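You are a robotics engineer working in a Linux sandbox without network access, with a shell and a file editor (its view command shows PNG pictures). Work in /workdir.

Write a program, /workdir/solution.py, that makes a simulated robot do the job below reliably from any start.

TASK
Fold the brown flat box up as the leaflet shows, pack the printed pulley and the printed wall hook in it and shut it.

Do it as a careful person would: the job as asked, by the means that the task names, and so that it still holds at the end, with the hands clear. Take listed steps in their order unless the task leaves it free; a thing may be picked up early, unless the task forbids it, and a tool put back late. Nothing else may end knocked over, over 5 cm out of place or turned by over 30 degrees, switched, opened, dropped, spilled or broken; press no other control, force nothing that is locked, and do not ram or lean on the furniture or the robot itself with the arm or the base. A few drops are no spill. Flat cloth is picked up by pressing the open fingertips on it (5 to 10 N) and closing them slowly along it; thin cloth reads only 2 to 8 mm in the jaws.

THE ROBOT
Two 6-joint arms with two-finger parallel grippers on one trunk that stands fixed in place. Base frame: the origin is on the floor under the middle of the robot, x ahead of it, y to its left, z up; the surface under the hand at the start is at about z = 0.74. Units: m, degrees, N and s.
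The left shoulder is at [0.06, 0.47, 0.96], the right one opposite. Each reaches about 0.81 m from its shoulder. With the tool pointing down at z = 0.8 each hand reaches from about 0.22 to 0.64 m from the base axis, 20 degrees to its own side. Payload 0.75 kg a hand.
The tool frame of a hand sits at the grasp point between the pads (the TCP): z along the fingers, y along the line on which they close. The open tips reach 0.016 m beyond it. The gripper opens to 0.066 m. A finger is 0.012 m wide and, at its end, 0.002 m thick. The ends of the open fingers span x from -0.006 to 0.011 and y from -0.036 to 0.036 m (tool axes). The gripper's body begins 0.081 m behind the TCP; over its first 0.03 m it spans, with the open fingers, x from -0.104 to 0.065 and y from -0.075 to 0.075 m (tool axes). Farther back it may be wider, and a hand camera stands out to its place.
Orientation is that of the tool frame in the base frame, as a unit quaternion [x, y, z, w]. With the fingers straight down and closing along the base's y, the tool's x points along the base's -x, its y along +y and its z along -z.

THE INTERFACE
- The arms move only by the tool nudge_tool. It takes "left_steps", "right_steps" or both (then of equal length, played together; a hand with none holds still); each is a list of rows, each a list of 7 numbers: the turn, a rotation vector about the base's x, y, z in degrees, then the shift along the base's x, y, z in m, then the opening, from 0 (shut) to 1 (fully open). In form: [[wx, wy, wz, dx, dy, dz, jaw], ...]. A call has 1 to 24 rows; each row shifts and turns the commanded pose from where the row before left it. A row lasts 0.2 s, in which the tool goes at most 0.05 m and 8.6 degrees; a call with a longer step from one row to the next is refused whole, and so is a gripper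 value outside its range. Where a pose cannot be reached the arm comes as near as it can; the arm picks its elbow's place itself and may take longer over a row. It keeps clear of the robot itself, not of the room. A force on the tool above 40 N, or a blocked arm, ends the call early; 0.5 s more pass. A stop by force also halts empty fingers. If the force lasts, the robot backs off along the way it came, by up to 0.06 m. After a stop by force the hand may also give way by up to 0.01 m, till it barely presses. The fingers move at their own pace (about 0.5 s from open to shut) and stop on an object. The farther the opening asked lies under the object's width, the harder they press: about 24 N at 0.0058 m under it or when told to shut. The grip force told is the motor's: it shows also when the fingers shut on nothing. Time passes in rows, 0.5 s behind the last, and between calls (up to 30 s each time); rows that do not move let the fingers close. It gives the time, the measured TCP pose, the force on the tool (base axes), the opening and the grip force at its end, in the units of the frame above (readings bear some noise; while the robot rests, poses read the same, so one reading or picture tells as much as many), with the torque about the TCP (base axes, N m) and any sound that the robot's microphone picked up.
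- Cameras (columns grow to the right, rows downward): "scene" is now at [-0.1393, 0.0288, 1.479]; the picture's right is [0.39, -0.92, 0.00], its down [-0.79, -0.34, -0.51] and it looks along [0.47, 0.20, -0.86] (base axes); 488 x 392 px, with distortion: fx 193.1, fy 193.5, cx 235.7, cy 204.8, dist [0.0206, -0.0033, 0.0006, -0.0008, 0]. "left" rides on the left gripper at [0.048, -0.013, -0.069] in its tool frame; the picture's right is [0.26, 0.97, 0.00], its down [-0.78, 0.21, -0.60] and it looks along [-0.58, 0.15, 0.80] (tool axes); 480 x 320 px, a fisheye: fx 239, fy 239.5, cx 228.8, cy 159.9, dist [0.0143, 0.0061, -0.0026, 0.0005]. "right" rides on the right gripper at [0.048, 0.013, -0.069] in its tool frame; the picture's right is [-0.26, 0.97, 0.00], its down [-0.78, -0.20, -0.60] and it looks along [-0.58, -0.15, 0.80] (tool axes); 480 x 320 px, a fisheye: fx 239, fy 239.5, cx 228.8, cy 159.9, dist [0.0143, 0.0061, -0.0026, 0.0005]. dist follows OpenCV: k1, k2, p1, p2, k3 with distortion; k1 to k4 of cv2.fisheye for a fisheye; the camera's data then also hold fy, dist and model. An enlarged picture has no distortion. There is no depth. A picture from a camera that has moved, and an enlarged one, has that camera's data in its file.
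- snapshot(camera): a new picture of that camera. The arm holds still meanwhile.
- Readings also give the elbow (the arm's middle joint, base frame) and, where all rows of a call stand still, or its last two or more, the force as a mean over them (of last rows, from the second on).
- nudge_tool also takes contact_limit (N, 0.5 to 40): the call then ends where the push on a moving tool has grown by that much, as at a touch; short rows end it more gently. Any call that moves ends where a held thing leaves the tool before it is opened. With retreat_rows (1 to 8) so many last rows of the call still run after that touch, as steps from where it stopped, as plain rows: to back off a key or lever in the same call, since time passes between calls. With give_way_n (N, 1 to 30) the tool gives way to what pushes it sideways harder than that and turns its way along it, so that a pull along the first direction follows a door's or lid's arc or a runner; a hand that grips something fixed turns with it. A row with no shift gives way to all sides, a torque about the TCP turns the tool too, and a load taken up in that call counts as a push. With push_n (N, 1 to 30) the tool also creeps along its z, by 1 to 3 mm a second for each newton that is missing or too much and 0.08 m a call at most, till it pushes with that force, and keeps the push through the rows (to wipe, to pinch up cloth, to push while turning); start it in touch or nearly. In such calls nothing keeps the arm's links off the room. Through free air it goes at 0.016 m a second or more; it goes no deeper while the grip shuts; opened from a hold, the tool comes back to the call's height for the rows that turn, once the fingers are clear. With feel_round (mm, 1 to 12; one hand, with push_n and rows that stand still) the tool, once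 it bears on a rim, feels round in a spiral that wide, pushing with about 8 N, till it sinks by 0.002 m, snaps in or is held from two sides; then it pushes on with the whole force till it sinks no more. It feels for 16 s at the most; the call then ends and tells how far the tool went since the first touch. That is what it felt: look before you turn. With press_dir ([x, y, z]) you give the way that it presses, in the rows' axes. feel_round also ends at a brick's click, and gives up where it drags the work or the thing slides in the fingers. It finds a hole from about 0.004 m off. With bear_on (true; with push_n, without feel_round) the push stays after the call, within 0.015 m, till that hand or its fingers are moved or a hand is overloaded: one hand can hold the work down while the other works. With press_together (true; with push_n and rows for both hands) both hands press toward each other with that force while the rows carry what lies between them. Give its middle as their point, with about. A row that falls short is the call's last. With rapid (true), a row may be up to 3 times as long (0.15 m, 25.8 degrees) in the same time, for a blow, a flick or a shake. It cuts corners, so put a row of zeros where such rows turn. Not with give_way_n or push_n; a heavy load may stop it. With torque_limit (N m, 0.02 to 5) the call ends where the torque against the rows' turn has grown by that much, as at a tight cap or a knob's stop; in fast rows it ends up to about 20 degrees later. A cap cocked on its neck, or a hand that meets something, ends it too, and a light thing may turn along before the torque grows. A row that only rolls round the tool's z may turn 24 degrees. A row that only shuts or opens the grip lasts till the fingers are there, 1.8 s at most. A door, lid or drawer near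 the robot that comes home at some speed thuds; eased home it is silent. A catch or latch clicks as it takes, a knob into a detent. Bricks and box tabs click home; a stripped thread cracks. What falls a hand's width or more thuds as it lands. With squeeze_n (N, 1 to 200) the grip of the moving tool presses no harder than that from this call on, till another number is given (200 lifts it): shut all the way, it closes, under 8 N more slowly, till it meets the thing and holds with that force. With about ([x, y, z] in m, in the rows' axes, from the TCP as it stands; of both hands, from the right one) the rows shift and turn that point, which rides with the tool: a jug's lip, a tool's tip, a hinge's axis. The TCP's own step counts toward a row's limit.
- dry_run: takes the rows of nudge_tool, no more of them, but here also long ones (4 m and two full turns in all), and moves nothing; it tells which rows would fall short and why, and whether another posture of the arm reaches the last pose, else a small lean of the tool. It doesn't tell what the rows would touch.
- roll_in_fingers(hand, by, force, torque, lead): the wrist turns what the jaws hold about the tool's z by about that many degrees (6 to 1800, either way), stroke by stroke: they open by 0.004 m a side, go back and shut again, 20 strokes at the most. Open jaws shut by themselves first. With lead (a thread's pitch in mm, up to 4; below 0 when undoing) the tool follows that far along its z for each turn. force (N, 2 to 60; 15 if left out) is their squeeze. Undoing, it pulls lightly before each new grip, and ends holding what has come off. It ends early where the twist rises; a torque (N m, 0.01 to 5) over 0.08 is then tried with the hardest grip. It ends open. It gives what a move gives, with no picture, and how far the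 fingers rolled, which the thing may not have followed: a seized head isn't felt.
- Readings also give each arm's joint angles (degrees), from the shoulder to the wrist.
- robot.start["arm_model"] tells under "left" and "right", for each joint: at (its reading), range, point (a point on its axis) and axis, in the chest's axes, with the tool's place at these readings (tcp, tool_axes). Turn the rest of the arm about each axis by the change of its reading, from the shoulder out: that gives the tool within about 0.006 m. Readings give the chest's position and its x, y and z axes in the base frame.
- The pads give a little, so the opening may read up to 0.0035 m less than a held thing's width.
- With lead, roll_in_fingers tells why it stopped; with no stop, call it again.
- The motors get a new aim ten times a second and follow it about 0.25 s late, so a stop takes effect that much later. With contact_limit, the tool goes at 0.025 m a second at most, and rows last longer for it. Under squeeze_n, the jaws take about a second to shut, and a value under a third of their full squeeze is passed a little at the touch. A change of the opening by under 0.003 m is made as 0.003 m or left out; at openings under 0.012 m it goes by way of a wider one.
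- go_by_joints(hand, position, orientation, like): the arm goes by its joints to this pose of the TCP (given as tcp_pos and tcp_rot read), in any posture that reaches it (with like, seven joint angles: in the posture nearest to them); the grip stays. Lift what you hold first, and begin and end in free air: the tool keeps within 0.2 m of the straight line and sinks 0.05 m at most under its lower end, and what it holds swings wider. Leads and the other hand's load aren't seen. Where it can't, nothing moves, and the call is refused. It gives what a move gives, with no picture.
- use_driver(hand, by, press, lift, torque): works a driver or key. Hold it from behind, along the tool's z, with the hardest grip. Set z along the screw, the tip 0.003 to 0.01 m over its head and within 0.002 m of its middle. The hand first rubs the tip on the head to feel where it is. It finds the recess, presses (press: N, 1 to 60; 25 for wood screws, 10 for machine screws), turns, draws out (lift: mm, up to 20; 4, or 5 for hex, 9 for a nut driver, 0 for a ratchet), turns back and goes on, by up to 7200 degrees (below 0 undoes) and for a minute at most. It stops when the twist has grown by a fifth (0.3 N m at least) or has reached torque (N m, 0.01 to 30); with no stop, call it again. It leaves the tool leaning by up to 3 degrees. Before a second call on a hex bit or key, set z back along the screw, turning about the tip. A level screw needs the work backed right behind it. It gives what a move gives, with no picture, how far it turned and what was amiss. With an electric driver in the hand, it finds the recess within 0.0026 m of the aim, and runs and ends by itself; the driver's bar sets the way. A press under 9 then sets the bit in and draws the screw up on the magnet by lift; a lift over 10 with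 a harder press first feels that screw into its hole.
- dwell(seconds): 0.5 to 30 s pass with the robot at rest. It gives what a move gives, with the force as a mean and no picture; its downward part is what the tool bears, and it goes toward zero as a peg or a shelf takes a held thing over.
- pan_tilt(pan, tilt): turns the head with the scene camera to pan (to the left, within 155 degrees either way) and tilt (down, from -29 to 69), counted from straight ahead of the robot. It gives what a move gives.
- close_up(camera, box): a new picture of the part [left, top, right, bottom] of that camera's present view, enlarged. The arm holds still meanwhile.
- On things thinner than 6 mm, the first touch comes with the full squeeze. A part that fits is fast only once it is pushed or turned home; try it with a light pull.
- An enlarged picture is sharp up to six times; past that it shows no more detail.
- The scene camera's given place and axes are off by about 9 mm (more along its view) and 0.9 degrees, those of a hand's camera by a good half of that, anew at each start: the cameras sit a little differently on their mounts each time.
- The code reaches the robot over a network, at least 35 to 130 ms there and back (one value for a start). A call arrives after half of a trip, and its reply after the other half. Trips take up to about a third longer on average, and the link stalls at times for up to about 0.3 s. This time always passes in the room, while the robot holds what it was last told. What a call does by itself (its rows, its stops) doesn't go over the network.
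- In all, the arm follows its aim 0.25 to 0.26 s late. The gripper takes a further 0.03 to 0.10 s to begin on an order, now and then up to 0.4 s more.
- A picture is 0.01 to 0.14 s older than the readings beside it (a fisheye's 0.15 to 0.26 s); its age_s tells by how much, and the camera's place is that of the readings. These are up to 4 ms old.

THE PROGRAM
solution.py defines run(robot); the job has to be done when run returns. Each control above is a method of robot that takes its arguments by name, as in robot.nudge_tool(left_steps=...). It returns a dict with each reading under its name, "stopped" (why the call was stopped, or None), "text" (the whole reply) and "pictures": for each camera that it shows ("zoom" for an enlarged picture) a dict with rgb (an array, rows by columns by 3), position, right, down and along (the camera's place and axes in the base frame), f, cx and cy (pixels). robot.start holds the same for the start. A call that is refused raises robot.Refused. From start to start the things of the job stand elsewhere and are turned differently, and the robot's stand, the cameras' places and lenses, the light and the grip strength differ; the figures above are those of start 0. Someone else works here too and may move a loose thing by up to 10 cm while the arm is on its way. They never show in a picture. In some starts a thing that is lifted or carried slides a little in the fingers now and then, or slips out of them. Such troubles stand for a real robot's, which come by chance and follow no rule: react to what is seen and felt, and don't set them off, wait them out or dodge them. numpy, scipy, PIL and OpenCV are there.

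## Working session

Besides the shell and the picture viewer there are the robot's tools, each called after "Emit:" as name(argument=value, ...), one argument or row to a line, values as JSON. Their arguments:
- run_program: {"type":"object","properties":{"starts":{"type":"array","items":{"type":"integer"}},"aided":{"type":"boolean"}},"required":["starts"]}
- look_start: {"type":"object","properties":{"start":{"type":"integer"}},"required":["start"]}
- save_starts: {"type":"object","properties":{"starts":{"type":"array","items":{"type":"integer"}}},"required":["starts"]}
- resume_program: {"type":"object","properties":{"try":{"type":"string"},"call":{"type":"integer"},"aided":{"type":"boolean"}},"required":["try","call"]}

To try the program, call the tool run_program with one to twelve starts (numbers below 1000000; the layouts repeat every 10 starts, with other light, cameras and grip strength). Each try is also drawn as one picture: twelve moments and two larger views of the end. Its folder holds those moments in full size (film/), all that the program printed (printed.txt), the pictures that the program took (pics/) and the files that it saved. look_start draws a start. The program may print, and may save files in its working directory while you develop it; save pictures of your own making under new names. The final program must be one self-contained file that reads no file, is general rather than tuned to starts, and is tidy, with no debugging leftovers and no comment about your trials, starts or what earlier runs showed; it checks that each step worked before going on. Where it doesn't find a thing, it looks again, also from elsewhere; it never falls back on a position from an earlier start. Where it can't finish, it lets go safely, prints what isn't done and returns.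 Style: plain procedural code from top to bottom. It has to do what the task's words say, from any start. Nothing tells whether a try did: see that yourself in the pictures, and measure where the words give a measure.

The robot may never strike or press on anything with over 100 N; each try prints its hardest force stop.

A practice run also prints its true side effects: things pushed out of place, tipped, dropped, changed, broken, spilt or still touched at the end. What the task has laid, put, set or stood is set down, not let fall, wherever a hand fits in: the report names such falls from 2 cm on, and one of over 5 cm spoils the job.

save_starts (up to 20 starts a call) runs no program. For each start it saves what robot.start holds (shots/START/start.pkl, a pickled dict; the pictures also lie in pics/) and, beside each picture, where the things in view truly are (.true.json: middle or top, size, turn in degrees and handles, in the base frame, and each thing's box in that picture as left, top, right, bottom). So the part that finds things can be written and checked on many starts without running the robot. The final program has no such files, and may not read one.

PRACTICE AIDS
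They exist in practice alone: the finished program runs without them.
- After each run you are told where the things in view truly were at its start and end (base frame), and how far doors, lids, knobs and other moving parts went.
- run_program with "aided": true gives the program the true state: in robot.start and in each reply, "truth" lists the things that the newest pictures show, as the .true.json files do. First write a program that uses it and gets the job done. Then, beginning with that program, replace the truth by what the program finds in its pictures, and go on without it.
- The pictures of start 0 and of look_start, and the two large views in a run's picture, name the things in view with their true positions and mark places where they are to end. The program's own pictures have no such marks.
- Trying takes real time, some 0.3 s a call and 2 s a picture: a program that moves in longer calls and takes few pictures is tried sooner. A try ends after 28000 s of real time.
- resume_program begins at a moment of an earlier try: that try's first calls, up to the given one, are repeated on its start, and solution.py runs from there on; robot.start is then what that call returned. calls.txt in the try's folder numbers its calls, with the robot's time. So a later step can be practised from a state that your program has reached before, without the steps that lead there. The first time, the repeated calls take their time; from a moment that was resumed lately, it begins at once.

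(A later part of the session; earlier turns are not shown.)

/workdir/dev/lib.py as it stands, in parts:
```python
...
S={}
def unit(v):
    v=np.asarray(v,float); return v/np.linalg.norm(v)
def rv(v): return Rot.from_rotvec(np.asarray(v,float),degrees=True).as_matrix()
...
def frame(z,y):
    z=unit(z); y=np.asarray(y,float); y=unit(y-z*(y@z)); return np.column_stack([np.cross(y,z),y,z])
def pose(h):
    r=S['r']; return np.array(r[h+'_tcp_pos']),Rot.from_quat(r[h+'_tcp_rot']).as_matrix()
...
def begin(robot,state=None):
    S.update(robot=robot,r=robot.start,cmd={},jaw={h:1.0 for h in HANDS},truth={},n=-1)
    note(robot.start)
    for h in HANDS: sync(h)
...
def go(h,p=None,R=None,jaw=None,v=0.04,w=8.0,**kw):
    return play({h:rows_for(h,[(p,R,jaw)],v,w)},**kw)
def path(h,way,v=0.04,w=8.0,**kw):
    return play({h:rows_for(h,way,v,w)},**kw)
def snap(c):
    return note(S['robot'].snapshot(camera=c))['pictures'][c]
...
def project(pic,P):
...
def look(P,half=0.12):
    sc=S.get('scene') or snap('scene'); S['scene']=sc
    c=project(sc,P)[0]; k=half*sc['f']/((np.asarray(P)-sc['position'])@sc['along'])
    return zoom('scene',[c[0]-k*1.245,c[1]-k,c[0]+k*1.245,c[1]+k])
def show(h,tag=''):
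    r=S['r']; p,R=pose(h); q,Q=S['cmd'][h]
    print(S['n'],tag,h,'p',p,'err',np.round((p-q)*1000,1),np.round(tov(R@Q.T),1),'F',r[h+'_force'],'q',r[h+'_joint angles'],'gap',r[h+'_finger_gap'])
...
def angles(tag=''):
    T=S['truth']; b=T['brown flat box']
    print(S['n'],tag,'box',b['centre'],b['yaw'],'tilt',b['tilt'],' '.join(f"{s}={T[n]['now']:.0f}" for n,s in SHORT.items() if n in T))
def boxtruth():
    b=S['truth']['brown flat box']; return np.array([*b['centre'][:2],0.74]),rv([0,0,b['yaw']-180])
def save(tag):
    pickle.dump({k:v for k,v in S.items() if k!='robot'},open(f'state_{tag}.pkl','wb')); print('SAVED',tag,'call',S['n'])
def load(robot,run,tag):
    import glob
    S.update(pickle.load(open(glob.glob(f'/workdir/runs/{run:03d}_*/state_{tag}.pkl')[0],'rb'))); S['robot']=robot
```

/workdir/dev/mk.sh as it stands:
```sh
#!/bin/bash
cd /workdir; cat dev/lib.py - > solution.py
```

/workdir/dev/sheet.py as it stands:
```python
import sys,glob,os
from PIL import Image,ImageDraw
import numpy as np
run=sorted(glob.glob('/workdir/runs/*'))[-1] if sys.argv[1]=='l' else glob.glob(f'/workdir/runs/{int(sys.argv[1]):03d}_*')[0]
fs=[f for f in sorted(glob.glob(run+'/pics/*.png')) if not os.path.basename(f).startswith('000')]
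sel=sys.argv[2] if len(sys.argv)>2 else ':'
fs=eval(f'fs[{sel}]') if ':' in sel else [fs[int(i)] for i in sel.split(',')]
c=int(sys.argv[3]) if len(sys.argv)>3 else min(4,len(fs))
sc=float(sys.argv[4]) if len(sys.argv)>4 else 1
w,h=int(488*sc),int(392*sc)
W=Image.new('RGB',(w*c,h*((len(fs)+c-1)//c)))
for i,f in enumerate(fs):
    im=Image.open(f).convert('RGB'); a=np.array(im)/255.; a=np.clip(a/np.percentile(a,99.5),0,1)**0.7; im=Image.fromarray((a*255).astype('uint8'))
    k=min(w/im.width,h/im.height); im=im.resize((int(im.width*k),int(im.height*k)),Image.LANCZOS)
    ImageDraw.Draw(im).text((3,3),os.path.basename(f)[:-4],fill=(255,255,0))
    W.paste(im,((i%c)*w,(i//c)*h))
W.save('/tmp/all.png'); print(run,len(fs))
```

View /tmp/all.png

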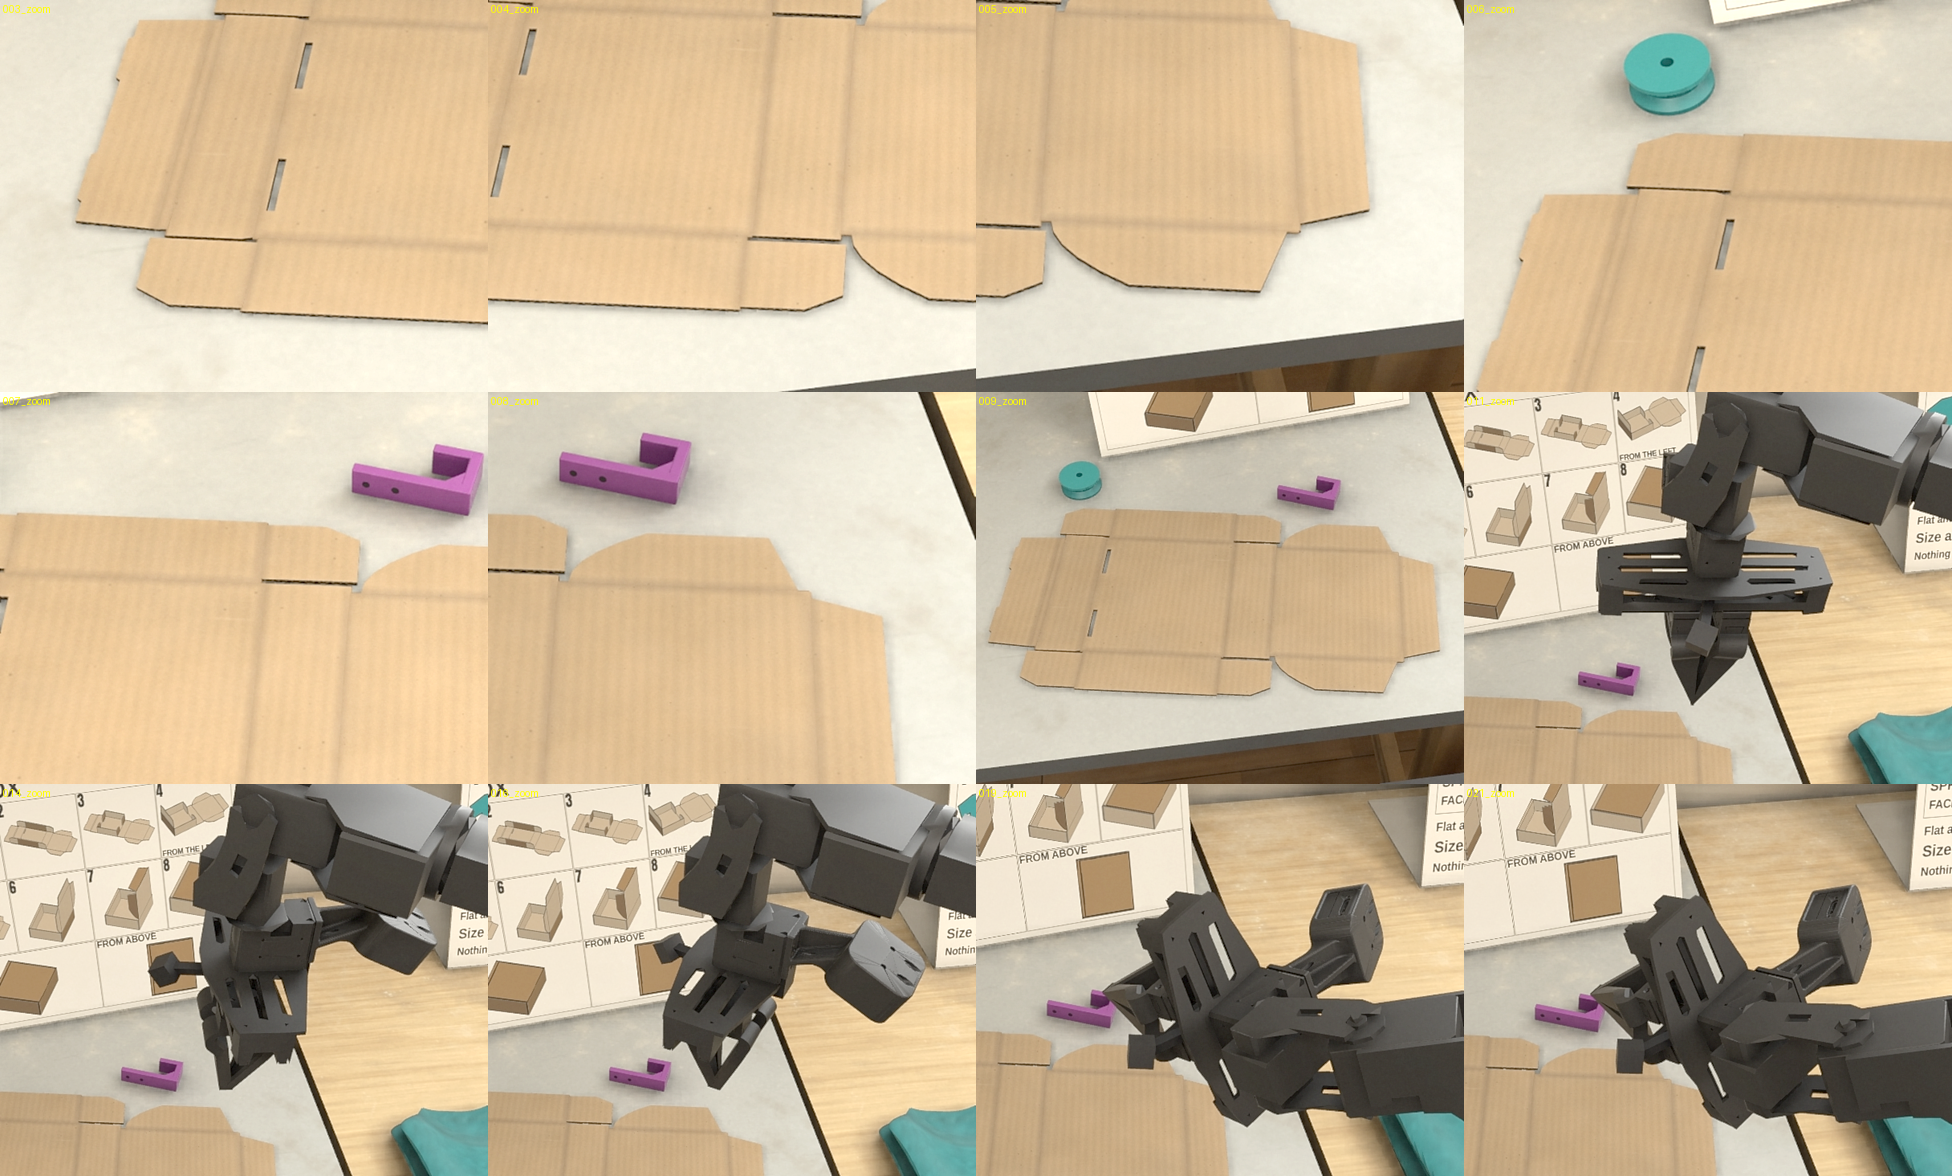

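```bash
cd /workdir; cat > dev/off.py <<'EOF'
import sys,json,glob
sys.path.insert(0,'/workdir/dev')
from lib import *
from PIL import Image
def getpic(f):
    p=json.load(open(f[:-4]+'.json')); p={k:(np.array(v) if isinstance(v,list) else v) for k,v in p.items()}
    p['rgb']=np.array(Image.open(f).convert('RGB')); return p
def runpics(n,pat='*'):
    return sorted(glob.glob(glob.glob(f'/workdir/runs/{n:03d}_*')[0]+f'/pics/{pat}.png'))
def rectify(p,c,B,xs,ys,z=0.003):
    X,Y=np.meshgrid(xs,ys,indexing='ij')
    P=c+np.stack([X.ravel(),Y.ravel(),np.full(X.size,z)],1)@B.T
    uv=project(p,P).reshape(*X.shape,2).astype('float32')
    return cv2.remap(p['rgb'],uv[...,0],uv[...,1],cv2.INTER_CUBIC),(uv[...,0]>1)&(uv[...,1]>1)&(uv[...,0]<p['rgb'].shape[1]-2)&(uv[...,1]<p['rgb'].shape[0]-2)
EOF
python3 - <<'EOF'
import sys; sys.path.insert(0,'/workdir/dev')
from off import *
fs=runpics(4,'00[3-8]_zoom')
c=np.array([0.482,0.033,0.74]);B=rv([0,0,-11])
xs=np.arange(0.17,-0.17,-0.0003); ys=np.arange(0.22,-0.35,-0.0003)
acc=0;w=0
for f in fs:
    p=getpic(f); print(p['f'],p['cx'],p['cy'])
    im,m=rectify(p,c,B,xs,ys); acc=acc+im*m[...,None].astype(float); w=w+m
im=(acc/np.maximum(w,1)[...,None]).astype('uint8')
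np.save('/tmp/rect.npy',im)
im=np.ascontiguousarray(np.clip(im*1.3,0,255).astype('uint8'))
for x in np.arange(-0.16,0.17,0.02):
    i=int((0.17-x)/0.0003); cv2.line(im,(0,i),(2000,i),(0,0,255),1); cv2.putText(im,f'{x:.2f}',(0,i),0,0.5,(255,0,0))
for y in np.arange(-0.34,0.22,0.02):
    i=int((0.22-y)/0.0003); cv2.line(im,(i,0),(i,2000),(0,0,255),1); cv2.putText(im,f'{y:.2f}',(i,15),0,0.45,(255,0,0))
Image.fromarray(im).save('/tmp/all.png')
EOF
```

```text
1633.8 633.0 156.7
1633.6 368.8 143.0
1633.6 80.2 129.4
1788.2 620.8 344.2
1756.7 352.4 327.2
1756.7 71.7 315.9
```

View /tmp/all.png

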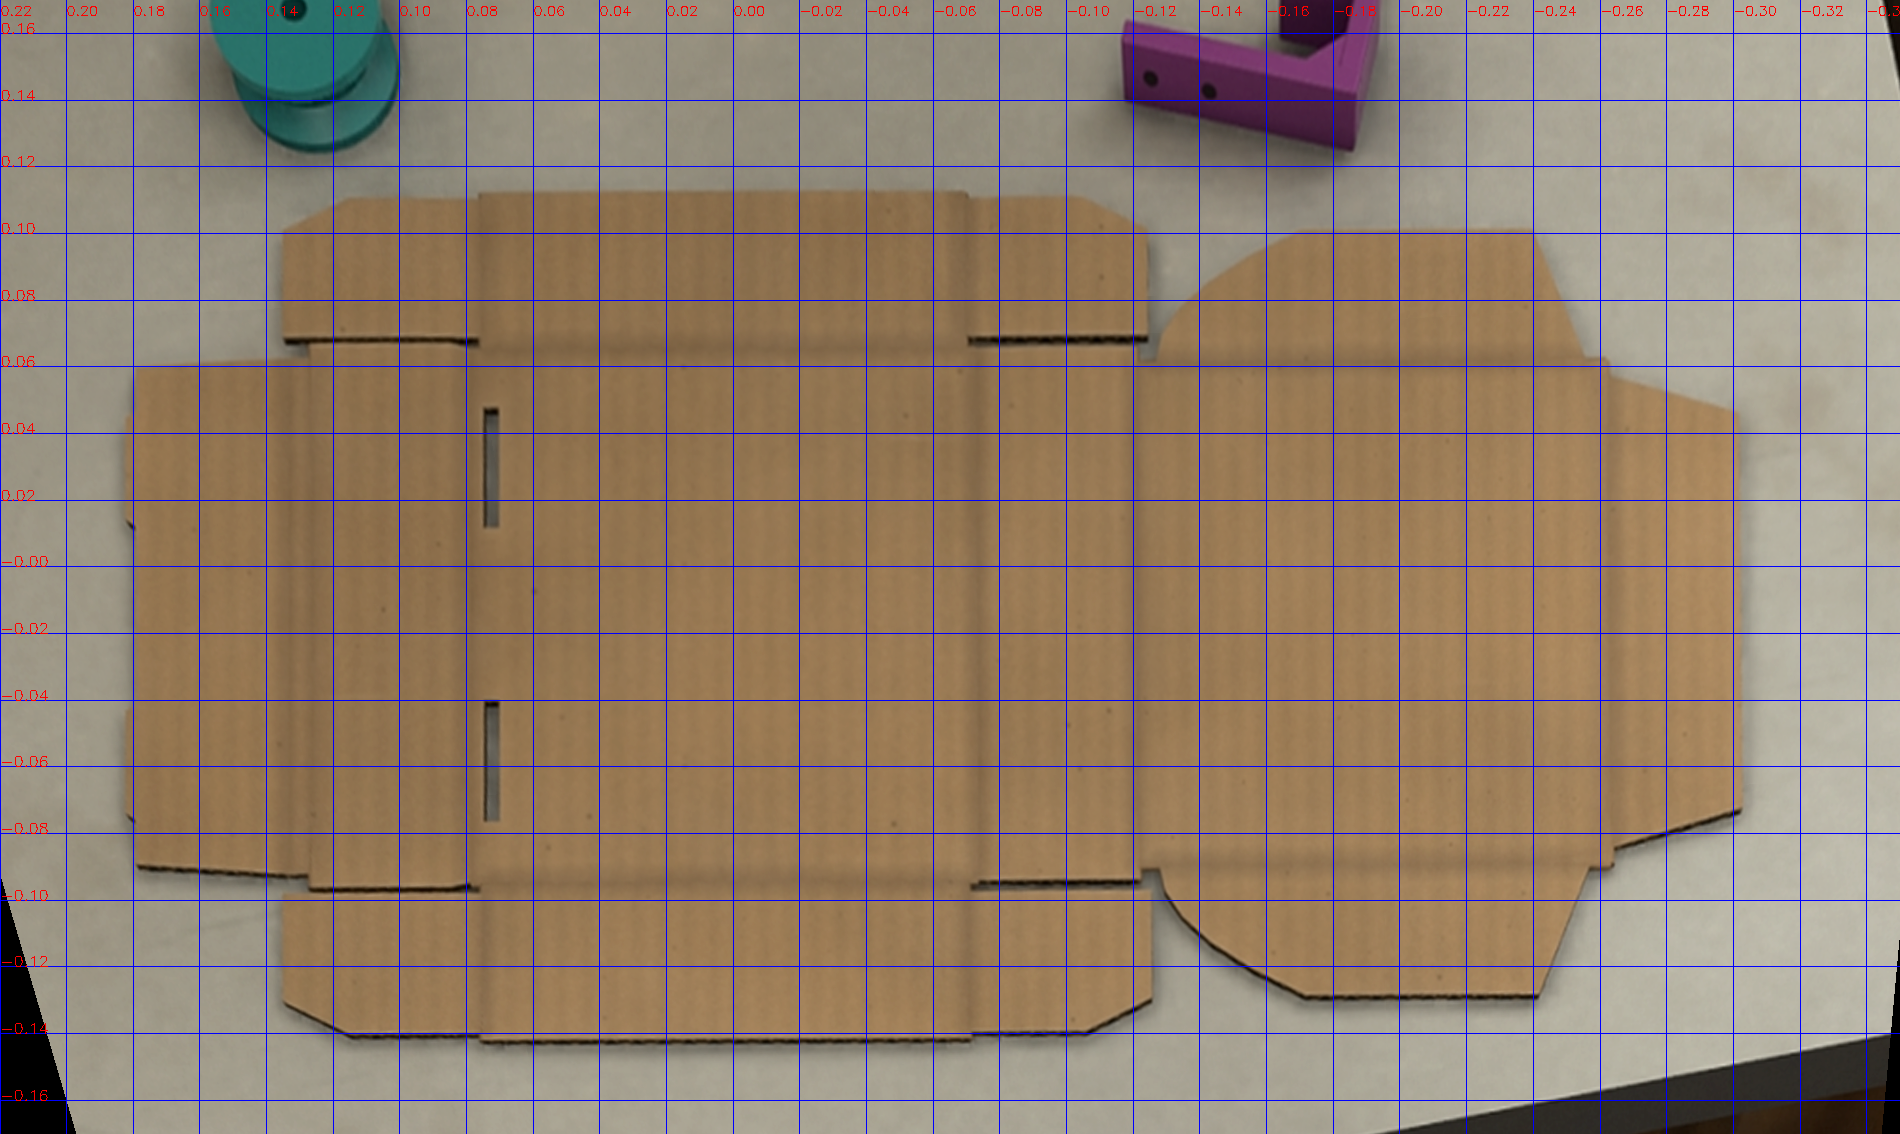

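```bash
cd /workdir; dev/mk.sh <<'EOF'
def run(robot):
    begin(robot)
    sc=snap('scene'); S['scene']=sc
    P=np.array([0.30,0.03,1.1]); v=unit(P-sc['position'])
    z=unit(np.array([0,1,0])-v*v[1]); 
    ya=-v; yb=np.cross(z,-v)
    out=[]
    for jaw in (0,1):
      for y in ((np.cross(v,z),v) if jaw==0 else (v,np.cross(v,z))):
        go('right',P,frame(z,y),jaw=jaw); go('right')
        show('right')
        p,R=pose('right')
        a=look(p-0.06*R[:,2],0.125); b=look(p-0.025*R[:,2],0.055)
        out.append((p,R,a,b))
    pickle.dump(out,open('hand.pkl','wb'))
EOF
```

```text
(no output)
```

Emit:
run_program(
  starts=[4],
)

```text
start 4: the program ran to its end; ended at 14 s after 17 calls; force stops 0; side effects: none; picture: runs/005_start4/film.png
truly, at the start (base frame, m): brown flat box middle [0.482, 0.033, 0.741], turned 169.0 degrees; printed pulley middle [0.671, 0.122, 0.749], turned 100.0 degrees; brown flat box inside top [0.482, 0.031, 0.743], turned 169.0 degrees; printed wall hook middle [0.617, -0.157, 0.749], turned -114.0 degrees; brown flat box right lid wing middle [0.351, -0.145, 0.741], turned to 0.0 degrees (shut 90.0, open 0.0); planet gear middle [0.385, 0.695, 0.752], turned 101.0 degrees; brown flat box right back ear middle [0.359, -0.046, 0.741], turned to 0.0 degrees (shut 90.0, open 0.0); planet gear middle [0.41, 0.772, 0.752], turned 112.0 degrees; brown flat box lid middle [0.445, -0.16, 0.741], turned to 0.0 degrees (shut 90.0, open 0.0); brown flat box back wall middle [0.463, -0.066, 0.741], turned to -0.0 degrees (shut 90.0, open 0.0); brown flat box lid flap middle [0.428, -0.249, 0.741], turned to 0.0 degrees (shut 90.0, open 0.0); sun gear middle [0.385, 0.535, 0.769], turned -83.0 degrees;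 brown flat box right side middle [0.378, 0.053, 0.741], turned to -0.0 degrees (shut 90.0, open 0.0); brown flat box left lid wing middle [0.538, -0.181, 0.741], turned to 0.0 degrees (shut 90.0, open 0.0); ring gear middle [0.56, 0.715, 0.748], turned -90.0 degrees; brown flat box left back ear middle [0.567, -0.085, 0.741], turned to 0.0 degrees (shut 90.0, open 0.0)
truly, at the end (base frame, m): brown flat box middle [0.482, 0.033, 0.741], turned 169.0 degrees; printed pulley middle [0.671, 0.122, 0.749], turned 100.0 degrees; brown flat box inside top [0.482, 0.031, 0.743], turned 169.0 degrees; printed wall hook middle [0.617, -0.157, 0.749], turned -114.0 degrees; planet gear middle [0.385, 0.695, 0.752], turned 101.0 degrees; planet gear middle [0.41, 0.772, 0.752], turned 112.0 degrees; sun gear middle [0.385, 0.535, 0.769], turned -83.0 degrees; ring gear middle [0.56, 0.715, 0.748], turned -90.0 degrees; brown flat box right side middle [0.378, 0.053, 0.741], turned to -0.0 degrees (shut 90.0, open 0.0); brown flat box right back ear middle [0.359, -0.046, 0.741], turned to 0.0 degrees (shut 90.0, open 0.0); pin cap middle [0.375, 0.455, 0.746], turned 90.0 degrees; gear set base middle [0.535, 0.54, 0.763], turned -90.0 degrees; brown flat box right front ear middle [0.398, 0.153, 0.741], turned to -0.0 degrees (shut 90.0, open 0.0); brown flat box right lid wing middle [0.351, -0.145, 0.741], turned to 0.0 degrees (shut 90.0, open 0.0); brown flat box back wall middle [0.463, -0.066, 0.741], turned to -0.0 degrees (shut 90.0, open 0.0); pin cap middle [0.375, 0.4, 0.746], turned 90.0 degrees
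truly, parts that move: brown flat box right lid wing turns from 90 (shut) to 0 (open) degrees: 0 at the start, 0 to 0 on the way, 0 at the end; brown flat box right back ear turns from 90 (shut) to 0 (open) degrees: 0 at the start, 0 to 0 on the way, 0 at the end; brown flat box lid turns from 90 (shut) to 0 (open) degrees: 0 at the start, 0 to 0 on the way, 0 at the end; brown flat box back wall turns from 90 (shut) to 0 (open) degrees: -0 at the start, -0 to -0 on the way, -0 at the end; brown flat box lid flap turns from 90 (shut) to 0 (open) degrees: 0 at the start, 0 to 0 on the way, 0 at the end; brown flat box right side turns from 90 (shut) to 0 (open) degrees: -0 at the start, -0 to -0 on the way, -0 at the end; brown flat box left lid wing turns from 90 (shut) to 0 (open) degrees: 0 at the start, 0 to 0 on the way, 0 at the end; brown flat box left back ear turns from 90 (shut) to 0 (open) degrees: 0 at the start, 0 to 0 on the way, 0 at the end
3  right p [0.3019 0.0306 1.1041] err [1.9 0.6 4.1] [-0.4  0.1 -1.3] F [1.7, 1.7, 5.6] q [50.6, 13.1, 0.0, 105.3, 121.2, 50.0, 1.3] gap 0.0
7  right p [0.2994 0.0304 1.0982] err [-0.6  0.4 -1.8] [-2.2 -0.1 -0.1] F [-4.8, -5.7, -0.2] q [50.3, 13.2, 0.0, 105.1, 118.0, 49.8, 93.4] gap 0.0
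11  right p [0.2992 0.0305 1.0981] err [-0.8  0.5 -1.9] [-2.4  0.7 -0.1] F [-6.9, -7.2, -1.0] q [50.3, 13.2, 0.0, 105.0, 117.7, 49.8, 94.3] gap 0.0657
15  right p [0.3019 0.0309 1.1021] err [1.9 0.9 2.1] [-0.6  0.7 -1.4] F [0.1, 1.5, 2.9] q [50.6, 13.2, 0.0, 105.5, 121.2, 50.0, 1.6] gap 0.0657
```

```bash
cd /workdir; python3 - <<'EOF'
import sys; sys.path.insert(0,'/workdir/dev')
from off import *
out=pickle.load(open(glob.glob('runs/005*/hand.pkl')[0],'rb'))
tiles=[]
for p,R,a,b in out:
  row=[]
  for pic,st,zr,ur in ((a,0.0005,(0.04,-0.2),0.12),(b,0.00025,(0.03,-0.09),0.06)):
    ax=0 if abs(R[:,1]@unit(p-pic['position']))>0.7 else 1
    zs=np.linspace(zr[0],zr[1],480); us=np.linspace(-ur,ur,480)
    U,Z=np.meshgrid(us,zs,indexing='ij')
    uv=project(pic,p+np.outer(U.ravel(),R[:,ax])+np.outer(Z.ravel(),R[:,2])).reshape(480,480,2).astype('float32')
    im=cv2.remap(pic['rgb'],uv[...,0],uv[...,1],cv2.INTER_CUBIC); im=np.ascontiguousarray(((im/255.)**0.55*255).astype('uint8'))
    for u in np.arange(-ur,ur,ur/6):
        i=int((u+ur)/st); cv2.line(im,(0,i),(2000,i),(0,0,255),1); cv2.putText(im,'xy'[ax]+f'{u:.2f}',(0,i),0,0.4,(255,0,0))
    for z in np.arange(zr[0],zr[1],-ur/6):
        i=int((zr[0]-z)/st); cv2.line(im,(i,0),(i,2000),(0,0,255),1); cv2.putText(im,f'{z*100:.0f}',(i,15),0,0.4,(255,0,0))
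    row.append(im)
  tiles.append(np.vstack(row))
Image.fromarray(np.hstack(tiles)).save('/tmp/all.png')
EOF
```

```text
(no output)
```

View /tmp/all.png

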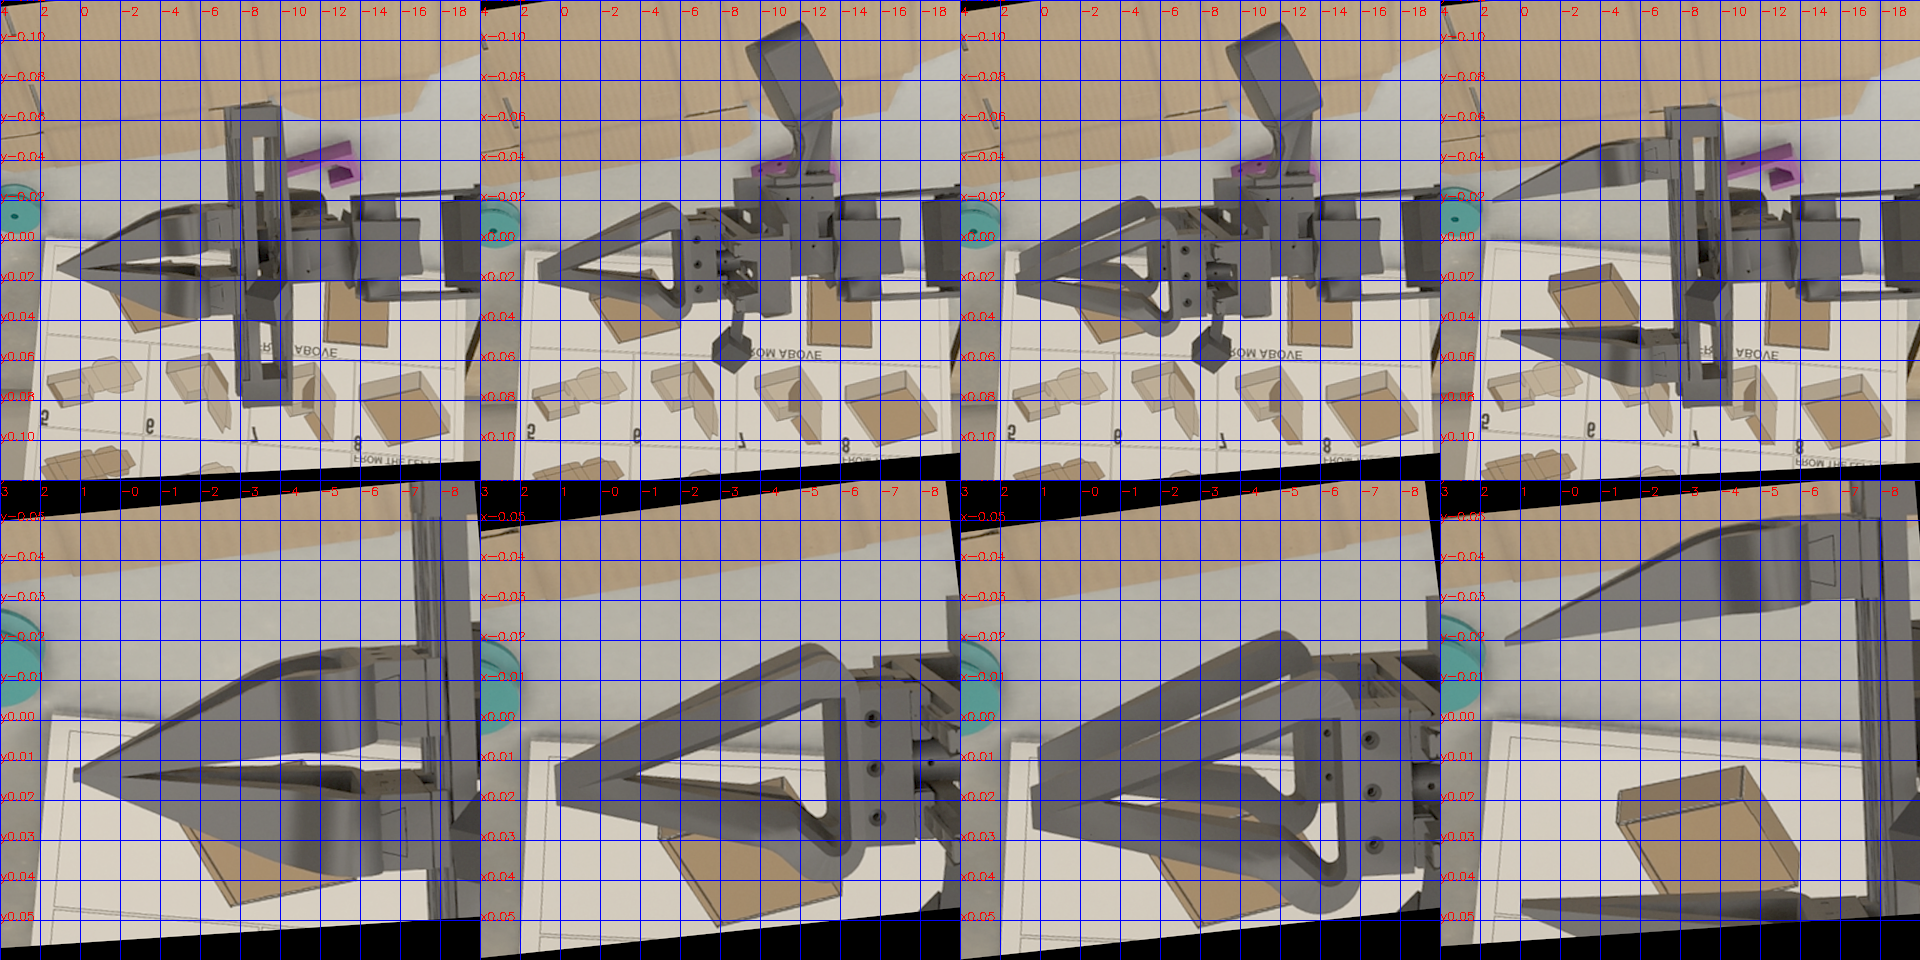

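```bash
cd /workdir; cat >> dev/lib.py <<'EOF'
TIP=np.array([0.0025,0,0.015])
def tool(az,tilt,roll=0):
    return rv([0,0,az])@rv([0,-tilt,0])@np.diag([-1.,1,-1])@rv([0,0,roll])
def tip(h):
    p,R=pose(h); return p+R@TIP
def ctip(h):
    p,R=S['cmd'][h]; return p+R@TIP
def tgo(h,t=None,R=None,**kw):
    R=S['cmd'][h][1] if R is None else R
    t=ctip(h) if t is None else np.asarray(t,float)
    return go(h,t-R@TIP,R,**kw)
def tpath(h,way,**kw):
    out=[]; R=S['cmd'][h][1]
    for w in way:
        if not isinstance(w,tuple): w=(w,)
        if len(w)>1 and w[1] is not None: R=w[1]
        out.append((np.asarray(w[0])-R@TIP,R,w[2] if len(w)>2 else None))
    return path(h,out,**kw)
def tshow(h,tag=''):
    r=S['r']; c,B=S['box']
    print(S['n'],tag,h,'tip',np.round(B.T@(tip(h)-c)*1000,1),'err',np.round(B.T@(tip(h)-ctip(h))*1000,1),'F',np.round(B.T@r[h+'_force'],1),'q',r[h+'_joint angles'],'gap',r[h+'_finger_gap'])
def bp(X,Y,Z):
    c,B=S['box']; return c+B@[X,Y,Z]
def bR(az,tilt,roll=0):
    return S['box'][1]@tool(az,tilt,roll)
EOF
dev/mk.sh <<'EOF'
def run(robot):
    begin(robot)
    S['box']=boxtruth()
    tgo('right',bp(-0.17,-0.1,0.2),bR(20,20),jaw=0)
    tgo('left',bp(0.03,0.1,0.15),bR(-60,35),jaw=0)
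    tgo('left',bp(0.04,0.03,0.03)); tshow('left')
    for z in np.arange(0.02,-0.012,-0.004):
        tgo('left',bp(0.04,0.03,z)); tshow('left')
    tgo('right',bp(-0.16,0,0.03),bR(0,30,0)); tshow('right')
    for z in np.arange(0.02,-0.008,-0.004):
        tgo('right',bp(-0.16,0,z)); tshow('right')
    snap('right'); look(bp(-0.08,0,0),0.12); save('a')
    for x in np.arange(-0.15,-0.115,0.005):
        tgo('right',bp(x,0,-0.004)); tshow('right'); angles()
    look(bp(-0.08,0,0),0.12)
    for z in np.arange(0,0.03,0.005):
        tgo('right',bp(-0.12+z/2,0,z)); tshow('right'); angles()
    look(bp(-0.08,0,0),0.12); snap('right')
EOF
```

```text
(no output)
```

Emit:
run_program(
  starts=[4],
  aided=true,
)

```text
start 4: the program ran to its end; ended at 31 s after 38 calls; force stops 0; side effects: print box is still touched; picture: runs/006_start4/film.png
truly, at the start (base frame, m): brown flat box middle [0.482, 0.033, 0.741], turned 169.0 degrees; printed pulley middle [0.671, 0.122, 0.749], turned 100.0 degrees; brown flat box inside top [0.482, 0.031, 0.743], turned 169.0 degrees; printed wall hook middle [0.617, -0.157, 0.749], turned -114.0 degrees; brown flat box right lid wing middle [0.351, -0.145, 0.741], turned to 0.0 degrees (shut 90.0, open 0.0); planet gear middle [0.385, 0.695, 0.752], turned 101.0 degrees; brown flat box right back ear middle [0.359, -0.046, 0.741], turned to 0.0 degrees (shut 90.0, open 0.0); planet gear middle [0.41, 0.772, 0.752], turned 112.0 degrees; brown flat box lid middle [0.445, -0.16, 0.741], turned to 0.0 degrees (shut 90.0, open 0.0); brown flat box back wall middle [0.463, -0.066, 0.741], turned to -0.0 degrees (shut 90.0, open 0.0); brown flat box lid flap middle [0.428, -0.249, 0.741], turned to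 0.0 degrees (shut 90.0, open 0.0); sun gear middle [0.385, 0.535, 0.769], turned -83.0 degrees; brown flat box right side middle [0.378, 0.053, 0.741], turned to -0.0 degrees (shut 90.0, open 0.0); brown flat box left lid wing middle [0.538, -0.181, 0.741], turned to 0.0 degrees (shut 90.0, open 0.0); ring gear middle [0.56, 0.715, 0.748], turned -90.0 degrees; brown flat box left back ear middle [0.567, -0.085, 0.741], turned to 0.0 degrees (shut 90.0, open 0.0)
truly, at the end (base frame, m): brown flat box middle [0.49, 0.024, 0.741], turned 169.0 degrees; printed pulley middle [0.671, 0.122, 0.749], turned 100.0 degrees; brown flat box inside top [0.49, 0.023, 0.743], turned 169.0 degrees; printed wall hook middle [0.617, -0.157, 0.749], turned -114.0 degrees; brown flat box right side middle [0.386, 0.045, 0.741], turned to -0.0 degrees (shut 90.0, open 0.0); brown flat box front wall middle [0.509, 0.123, 0.741], turned to 0.0 degrees (shut 90.0, open 0.0); brown flat box left side middle [0.594, 0.004, 0.742], turned to 0.2 degrees (shut 90.0, open 0.0); brown flat box right back ear middle [0.367, -0.054, 0.742], turned to 0.1 degrees (shut 90.0, open 0.0); brown flat box wall top middle [0.514, 0.15, 0.742], turned to -0.0 degrees (shut 90.0, open 0.0); brown flat box left front ear middle [0.613, 0.105, 0.742], turned to 0.0 degrees (shut 90.0, open 0.0); brown flat box right front ear middle [0.406, 0.145, 0.742], turned to 0.0 degrees (shut 90.0, open 0.0); brown flat box inner wall middle [0.52, 0.177, 0.742], turned to -0.0 degrees (shut 90.0, open 0.0); brown flat box back wall middle [0.471, -0.075, 0.741], turned to 0.0 degrees (shut 90.0, open 0.0); brown flat box left back ear middle [0.574, -0.094, 0.742], turned to 0.0 degrees (shut 90.0, open 0.0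); brown flat box right lid wing middle [0.358, -0.153, 0.742], turned to 0.0 degrees (shut 90.0, open 0.0); brown flat box lid middle [0.452, -0.168, 0.742], turned to -0.0 degrees (shut 90.0, open 0.0)
truly, parts that move: brown flat box right lid wing turns from 90 (shut) to 0 (open) degrees: 0 at the start, 0 to 0 on the way, 0 at the end; brown flat box right back ear turns from 90 (shut) to 0 (open) degrees: 0 at the start, 0 to 0.1 on the way, 0.1 at the end; brown flat box lid turns from 90 (shut) to 0 (open) degrees: 0 at the start, 0 to 0 on the way, -0 at the end; brown flat box back wall turns from 90 (shut) to 0 (open) degrees: -0 at the start, -0 to -0 on the way, 0 at the end; brown flat box lid flap turns from 90 (shut) to 0 (open) degrees: 0 at the start, 0 to 0 on the way, 0 at the end; brown flat box right side turns from 90 (shut) to 0 (open) degrees: -0 at the start, -0 to -0 on the way, -0 at the end; brown flat box left lid wing turns from 90 (shut) to 0 (open) degrees: 0 at the start, 0 to 0 on the way, 0 at the end; brown flat box left back ear turns from 90 (shut) to 0 (open) degrees: 0 at the start, 0 to 0 on the way, 0 at the end
=0 fL=0 bR=0 bL=0 F=0 T=-0 I=-0 B=0 L=-0 wR=0 wL=0 P=0
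26  right tip [-154.2    0.9    5.8] err [-19.2   0.9   9.8] F [-11.7 -24.9  15.8] q [73.1, 63.2, 0.0, 48.1, -32.3, 67.7, 94.7] gap 0.0
26  box [0.489, 0.025, 0.741] 169.0 tilt 0 sR=0 sL=0 fR=0 fL=0 bR=0 bL=0 F=0 T=-0 I=-0 B=0 L=-0 wR=0 wL=0 P=0
27  right tip [-150.5    2.4    5.9] err [-20.5   2.4   9.9] F [-12.7 -24.6  16.6] q [72.7, 63.5, 0.0, 47.5, -32.2, 67.5, 94.2] gap 0.0
27  box [0.489, 0.025, 0.741] 169.0 tilt 0 sR=0 sL=0 fR=0 fL=0 bR=0 bL=0 F=0 T=-0 I=-0 B=0 L=-0 wR=0 wL=0 P=0
28  right tip [-149.2    2.9    6. ] err [-24.2   2.9  10. ] F [-14.6 -18.6  16.4] q [72.6, 63.5, 0.0, 47.4, -32.2, 67.3, 93.8] gap 0.0
28  box [0.489, 0.025, 0.741] 169.0 tilt 0 sR=0 sL=0 fR=0 fL=0 bR=0 bL=0 F=0 T=-0 I=-0 B=0 L=-0 wR=0 wL=0 P=0
29  right tip [-142.     3.1    5.9] err [-22.    3.1   9.9] F [-12.3 -25.6  15.6] q [71.9, 63.8, 0.0, 46.8, -32.0, 67.2, 93.2] gap 0.0
29  box [0.489, 0.025, 0.741] 169.0 tilt 0 sR=0 sL=0 fR=0 fL=0 bR=0 bL=0 F=0 T=-0 I=-0 B=0 L=-0 wR=0 wL=0 P=0
31  right tip [-136.7    2.6    5.8] err [-16.7   2.6   5.8] F [-10.9 -26.1   9.8] q [71.3, 64.0, 0.0, 46.4, -32.0, 67.2, 92.9] gap 0.0
31  box [0.489, 0.025, 0.741] 169.0 tilt 0 sR=0 sL=0 fR=0 fL=0 bR=0 bL=0 F=0 T=-0 I=-0 B=0 L=-0 wR=0 wL=0 P=0
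32  right tip [-122.3   -1.7    6.3] err [-4.8 -1.7  1.3] F [-0.9 -0.1  4.7] q [70.0, 64.0, 0.0, 46.4, -32.3, 67.2, 92.6] gap 0.0
32  box [0.49, 0.025, 0.741] 169.0 tilt 0 sR=-0 sL=0 fR=0 fL=0 bR=0 bL=0 F=0 T=-0 I=-0 B=0 L=-0 wR=0 wL=0 P=0
33  right tip [-121.9   -2.8    6.5] err [-6.9 -2.8 -3.5] F [ -5.6 -19.8   2.9] q [69.9, 64.0, 0.0, 46.3, -32.3, 67.5, 91.8] gap 0.0
33  box [0.49, 0.025, 0.741] 169.0 tilt 0 sR=-0 sL=0 fR=0 fL=0 bR=0 bL=0 F=0 T=-0 I=-0 B=0 L=-0 wR=0 wL=0 P=0
34  right tip [-121.1   -3.9    6.7] err [-8.6 -3.9 -8.3] F [ -4.5 -16.1   0.5] q [69.8, 64.0, 0.0, 46.2, -32.2, 67.8, 91.4] gap 0.0
34  box [0.49, 0.025, 0.741] 169.0 tilt 0 sR=-0 sL=0 fR=0 fL=0 bR=0 bL=0 F=0 T=-0 I=-0 B=0 L=-0 wR=0 wL=0 P=0
35  right tip [-117.2   -5.8    8.8] err [ -7.2  -5.8 -11.2] F [ -5.6 -16.8  -0.8] q [69.4, 64.0, 0.0, 45.8, -31.9, 68.6, 90.7] gap 0.0
35  box [0.49, 0.024, 0.741] 169.0 tilt 0 sR=-0 sL=0 fR=0 fL=0 bR=0 bL=0 F=0 T=-0 I=-0 B=0 L=-0 wR=0 wL=0 P=0
36  right tip [-110.8   -7.8   10.6] err [ -3.3  -7.8 -14.4] F [-2.6 -6.  -2.5] q [68.8, 64.0, 0.0, 45.4, -31.9, 69.0, 90.1] gap 0.0
36  box [0.49, 0.024, 0.741] 169.0 tilt 0 sR=-0 sL=0 fR=0 fL=0 bR=0 bL=0 F=0 T=-0 I=-0 B=0 L=-0 wR=0 wL=0 P=0
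```

```bash
cd /workdir; python3 dev/sheet.py l : 3; cat $(ls -d runs/* | tail -1)/printed.txt
```

```text
/workdir/runs/006_start4 6
3  left tip [34.4 33.3 27.6] err [-5.6  3.3 -2.4] F [-14.4   6.2   5.7] q [35.2, 49.4, 0.0, 73.6, 36.5, 33.6, -62.4] gap 0.0
4  left tip [34.5 33.  17.5] err [-5.5  3.  -2.5] F [-13.8   6.3   6. ] q [35.2, 50.6, 0.0, 73.5, 37.6, 32.7, -63.6] gap 0.0
5  left tip [34.7 33.  13.9] err [-5.3  3.  -2.1] F [-12.    5.9   5.2] q [35.2, 51.0, 0.0, 73.4, 38.0, 32.3, -64.0] gap 0.0
6  left tip [35.1 32.7 12.2] err [-4.9  2.7  0.2] F [-14.9   7.9   9.9] q [35.2, 51.3, 0.0, 73.4, 38.5, 32.0, -64.5] gap 0.0
7  left tip [36.2 31.6 12.3] err [-3.8  1.6  4.3] F [-14.5   7.7  11. ] q [35.2, 51.4, 0.0, 73.3, 39.0, 31.6, -65.2] gap 0.0
8  left tip [38.3 30.6 12.1] err [-1.7  0.6  8.1] F [-13.1   7.2  11.4] q [35.2, 51.7, 0.0, 73.0, 39.5, 31.4, -65.5] gap 0.0
9  left tip [40.  29.7 12.2] err [ 0.  -0.3 12.2] F [-15.5   6.8  15.5] q [35.2, 51.9, 0.0, 72.7, 40.0, 31.2, -66.0] gap 0.0
10  left tip [41.2 29.1 12.3] err [ 1.2 -0.9 16.3] F [-14.5   7.8  18.2] q [35.2, 52.0, 0.0, 72.6, 40.5, 30.8, -66.5] gap 0.0
11  left tip [43.1 27.8 12.1] err [ 3.1 -2.2 20.1] F [-15.2   8.7  20.6] q [35.2, 52.3, 0.0, 72.4, 41.2, 30.5, -67.2] gap 0.0
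12  right tip [-157.2   -5.6   31.4] err [ 2.8 -5.6  1.4] F [ -1.5 -25.1   3.9] q [73.4, 59.5, 0.0, 50.5, -32.0, 69.8, 95.0] gap 0.0
13  right tip [-156.8   -6.1   22. ] err [ 3.2 -6.1  2. ] F [ -1.7 -16.5   4.6] q [73.4, 60.7, 0.0, 49.9, -32.2, 69.6, 95.6] gap 0.0
14  right tip [-158.3   -6.4   17.4] err [ 1.7 -6.4  1.4] F [ -2.8 -23.7   5.3] q [73.5, 61.2, 0.0, 49.9, -32.3, 69.4, 95.9] gap 0.0
15  right tip [-158.3   -6.3   12.9] err [ 1.7 -6.3  0.9] F [ -1.1 -23.6   5.7] q [73.6, 61.8, 0.0, 49.6, -32.3, 69.3, 96.0] gap 0.0
16  right tip [-159.    -4.8   10.8] err [ 1.  -4.8  2.8] F [-0.4 -7.   4.1] q [73.7, 62.0, 0.0, 49.6, -32.5, 68.7, 96.5] gap 0.0
17  right tip [-159.5   -5.7    5.9] err [ 0.5 -5.7  1.9] F [ -2.  -16.6   5.8] q [73.7, 62.5, 0.0, 49.6, -32.5, 68.5, 96.7] gap 0.0
18  right tip [-159.5   -5.6    5.9] err [ 0.5 -5.6  5.9] F [ -2.7 -27.4  10. ] q [73.7, 62.6, 0.0, 49.5, -32.6, 68.5, 96.7] gap 0.0
19  right tip [-159.1   -4.6    5.8] err [ 0.9 -4.6  9.8] F [ -4.4 -25.7  14.6] q [73.7, 62.7, 0.0, 49.3, -32.8, 68.5, 96.7] gap 0.0
SAVED a call 22
23  right tip [-158.7   -3.2    5.9] err [-8.7 -3.2  9.9] F [ -8.7 -28.3  15.2] q [73.7, 62.9, 0.0, 48.9, -32.8, 68.4, 96.1] gap 0.0
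23  box [0.489, 0.025, 0.741] 169.0 tilt 0 sR=0 sL=0 fR=0 fL=0 bR=0 bL=0 F=0 T=-0 I=-0 B=0 L=-0 wR=0 wL=0 P=0
24  right tip [-158.    -2.1    5.9] err [-13.   -2.1   9.9] F [-10.9 -27.2  14.9] q [73.6, 63.0, 0.0, 48.7, -32.6, 68.2, 95.6] gap 0.0
24  box [0.489, 0.025, 0.741] 169.0 tilt 0 sR=0 sL=0 fR=0 fL=0 bR=0 bL=0 F=0 T=-0 I=-0 B=0 L=-0 wR=0 wL=0 P=0
25  right tip [-157.    -1.     5.7] err [-17.   -1.    9.7] F [-12.4 -19.4  15.5] q [73.4, 63.0, 0.0, 48.5, -32.5, 68.0, 95.2] gap 0.0
25  box [0.489, 0.025, 0.741] 169.0 tilt 0 sR=0 sL=0 fR=0 fL=0 bR=0 bL=0 F=0 T=-0 I=-0 B=0 L=-0 wR=0 wL=0 P=0
26  right tip [-154.2    0.9    5.8] err [-19.2   0.9   9.8] F [-11.7 -24.9  15.8] q [73.1, 63.2, 0.0, 48.1, -32.3, 67.7, 94.7] gap 0.0
26  box [0.489, 0.025, 0.741] 169.0 tilt 0 sR=0 sL=0 fR=0 fL=0 bR=0 bL=0 F=0 T=-0 I=-0 B=0 L=-0 wR=0 wL=0 P=0
27  right tip [-150.5    2.4    5.9] err [-20.5   2.4   9.9] F [-12.7 -24.6  16.6] q [72.7, 63.5, 0.0, 47.5, -32.2, 67.5, 94.2] gap 0.0
27  box [0.489, 0.025, 0.741] 169.0 tilt 0 sR=0 sL=0 fR=0 fL=0 bR=0 bL=0 F=0 T=-0 I=-0 B=0 L=-0 wR=0 wL=0 P=0
28  right tip [-149.2    2.9    6. ] err [-24.2   2.9  10. ] F [-14.6 -18.6  16.4] q [72.6, 63.5, 0.0, 47.4, -32.2, 67.3, 93.8] gap 0.0
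28  box [0.489, 0.025, 0.741] 169.0 tilt 0 sR=0 sL=0 fR=0 fL=0 bR=0 bL=0 F=0 T=-0 I=-0 B=0 L=-0 wR=0 wL=0 P=0
29  right tip [-142.     3.1    5.9] err [-22.    3.1   9.9] F [-12.3 -25.6  15.6] q [71.9, 63.8, 0.0, 46.8, -32.0, 67.2, 93.2] gap 0.0
29  box [0.489, 0.025, 0.741] 169.0 tilt 0 sR=0 sL=0 fR=0 fL=0 bR=0 bL=0 F=0 T=-0 I=-0 B=0 L=-0 wR=0 wL=0 P=0
31  right tip [-136.7    2.6    5.8] err [-16.7   2.6   5.8] F [-10.9 -26.1   9.8] q [71.3, 64.0, 0.0, 46.4, -32.0, 67.2, 92.9] gap 0.0
31  box [0.489, 0.025, 0.741] 169.0 tilt 0 sR=0 sL=0 fR=0 fL=0 bR=0 bL=0 F=0 T=-0 I=-0 B=0 L=-0 wR=0 wL=0 P=0
32  right tip [-122.3   -1.7    6.3] err [-4.8 -1.7  1.3] F [-0.9 -0.1  4.7] q [70.0, 64.0, 0.0, 46.4, -32.3, 67.2, 92.6] gap 0.0
32  box [0.49, 0.025, 0.741] 169.0 tilt 0 sR=-0 sL=0 fR=0 fL=0 bR=0 bL=0 F=0 T=-0 I=-0 B=0 L=-0 wR=0 wL=0 P=0
33  right tip [-121.9   -2.8    6.5] err [-6.9 -2.8 -3.5] F [ -5.6 -19.8   2.9] q [69.9, 64.0, 0.0, 46.3, -32.3, 67.5, 91.8] gap 0.0
33  box [0.49, 0.025, 0.741] 169.0 tilt 0 sR=-0 sL=0 fR=0 fL=0 bR=0 bL=0 F=0 T=-0 I=-0 B=0 L=-0 wR=0 wL=0 P=0
34  right tip [-121.1   -3.9    6.7] err [-8.6 -3.9 -8.3] F [ -4.5 -16.1   0.5] q [69.8, 64.0, 0.0, 46.2, -32.2, 67.8, 91.4] gap 0.0
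34  box [0.49, 0.025, 0.741] 169.0 tilt 0 sR=-0 sL=0 fR=0 fL=0 bR=0 bL=0 F=0 T=-0 I=-0 B=0 L=-0 wR=0 wL=0 P=0
35  right tip [-117.2   -5.8    8.8] err [ -7.2  -5.8 -11.2] F [ -5.6 -16.8  -0.8] q [69.4, 64.0, 0.0, 45.8, -31.9, 68.6, 90.7] gap 0.0
35  box [0.49, 0.024, 0.741] 169.0 tilt 0 sR=-0 sL=0 fR=0 fL=0 bR=0 bL=0 F=0 T=-0 I=-0 B=0 L=-0 wR=0 wL=0 P=0
36  right tip [-110.8   -7.8   10.6] err [ -3.3  -7.8 -14.4] F [-2.6 -6.  -2.5] q [68.8, 64.0, 0.0, 45.4, -31.9, 69.0, 90.1] gap 0.0
36  box [0.49, 0.024, 0.741] 169.0 tilt 0 sR=-0 sL=0 fR=0 fL=0 bR=0 bL=0 F=0 T=-0 I=-0 B=0 L=-0 wR=0 wL=0 P=0
```

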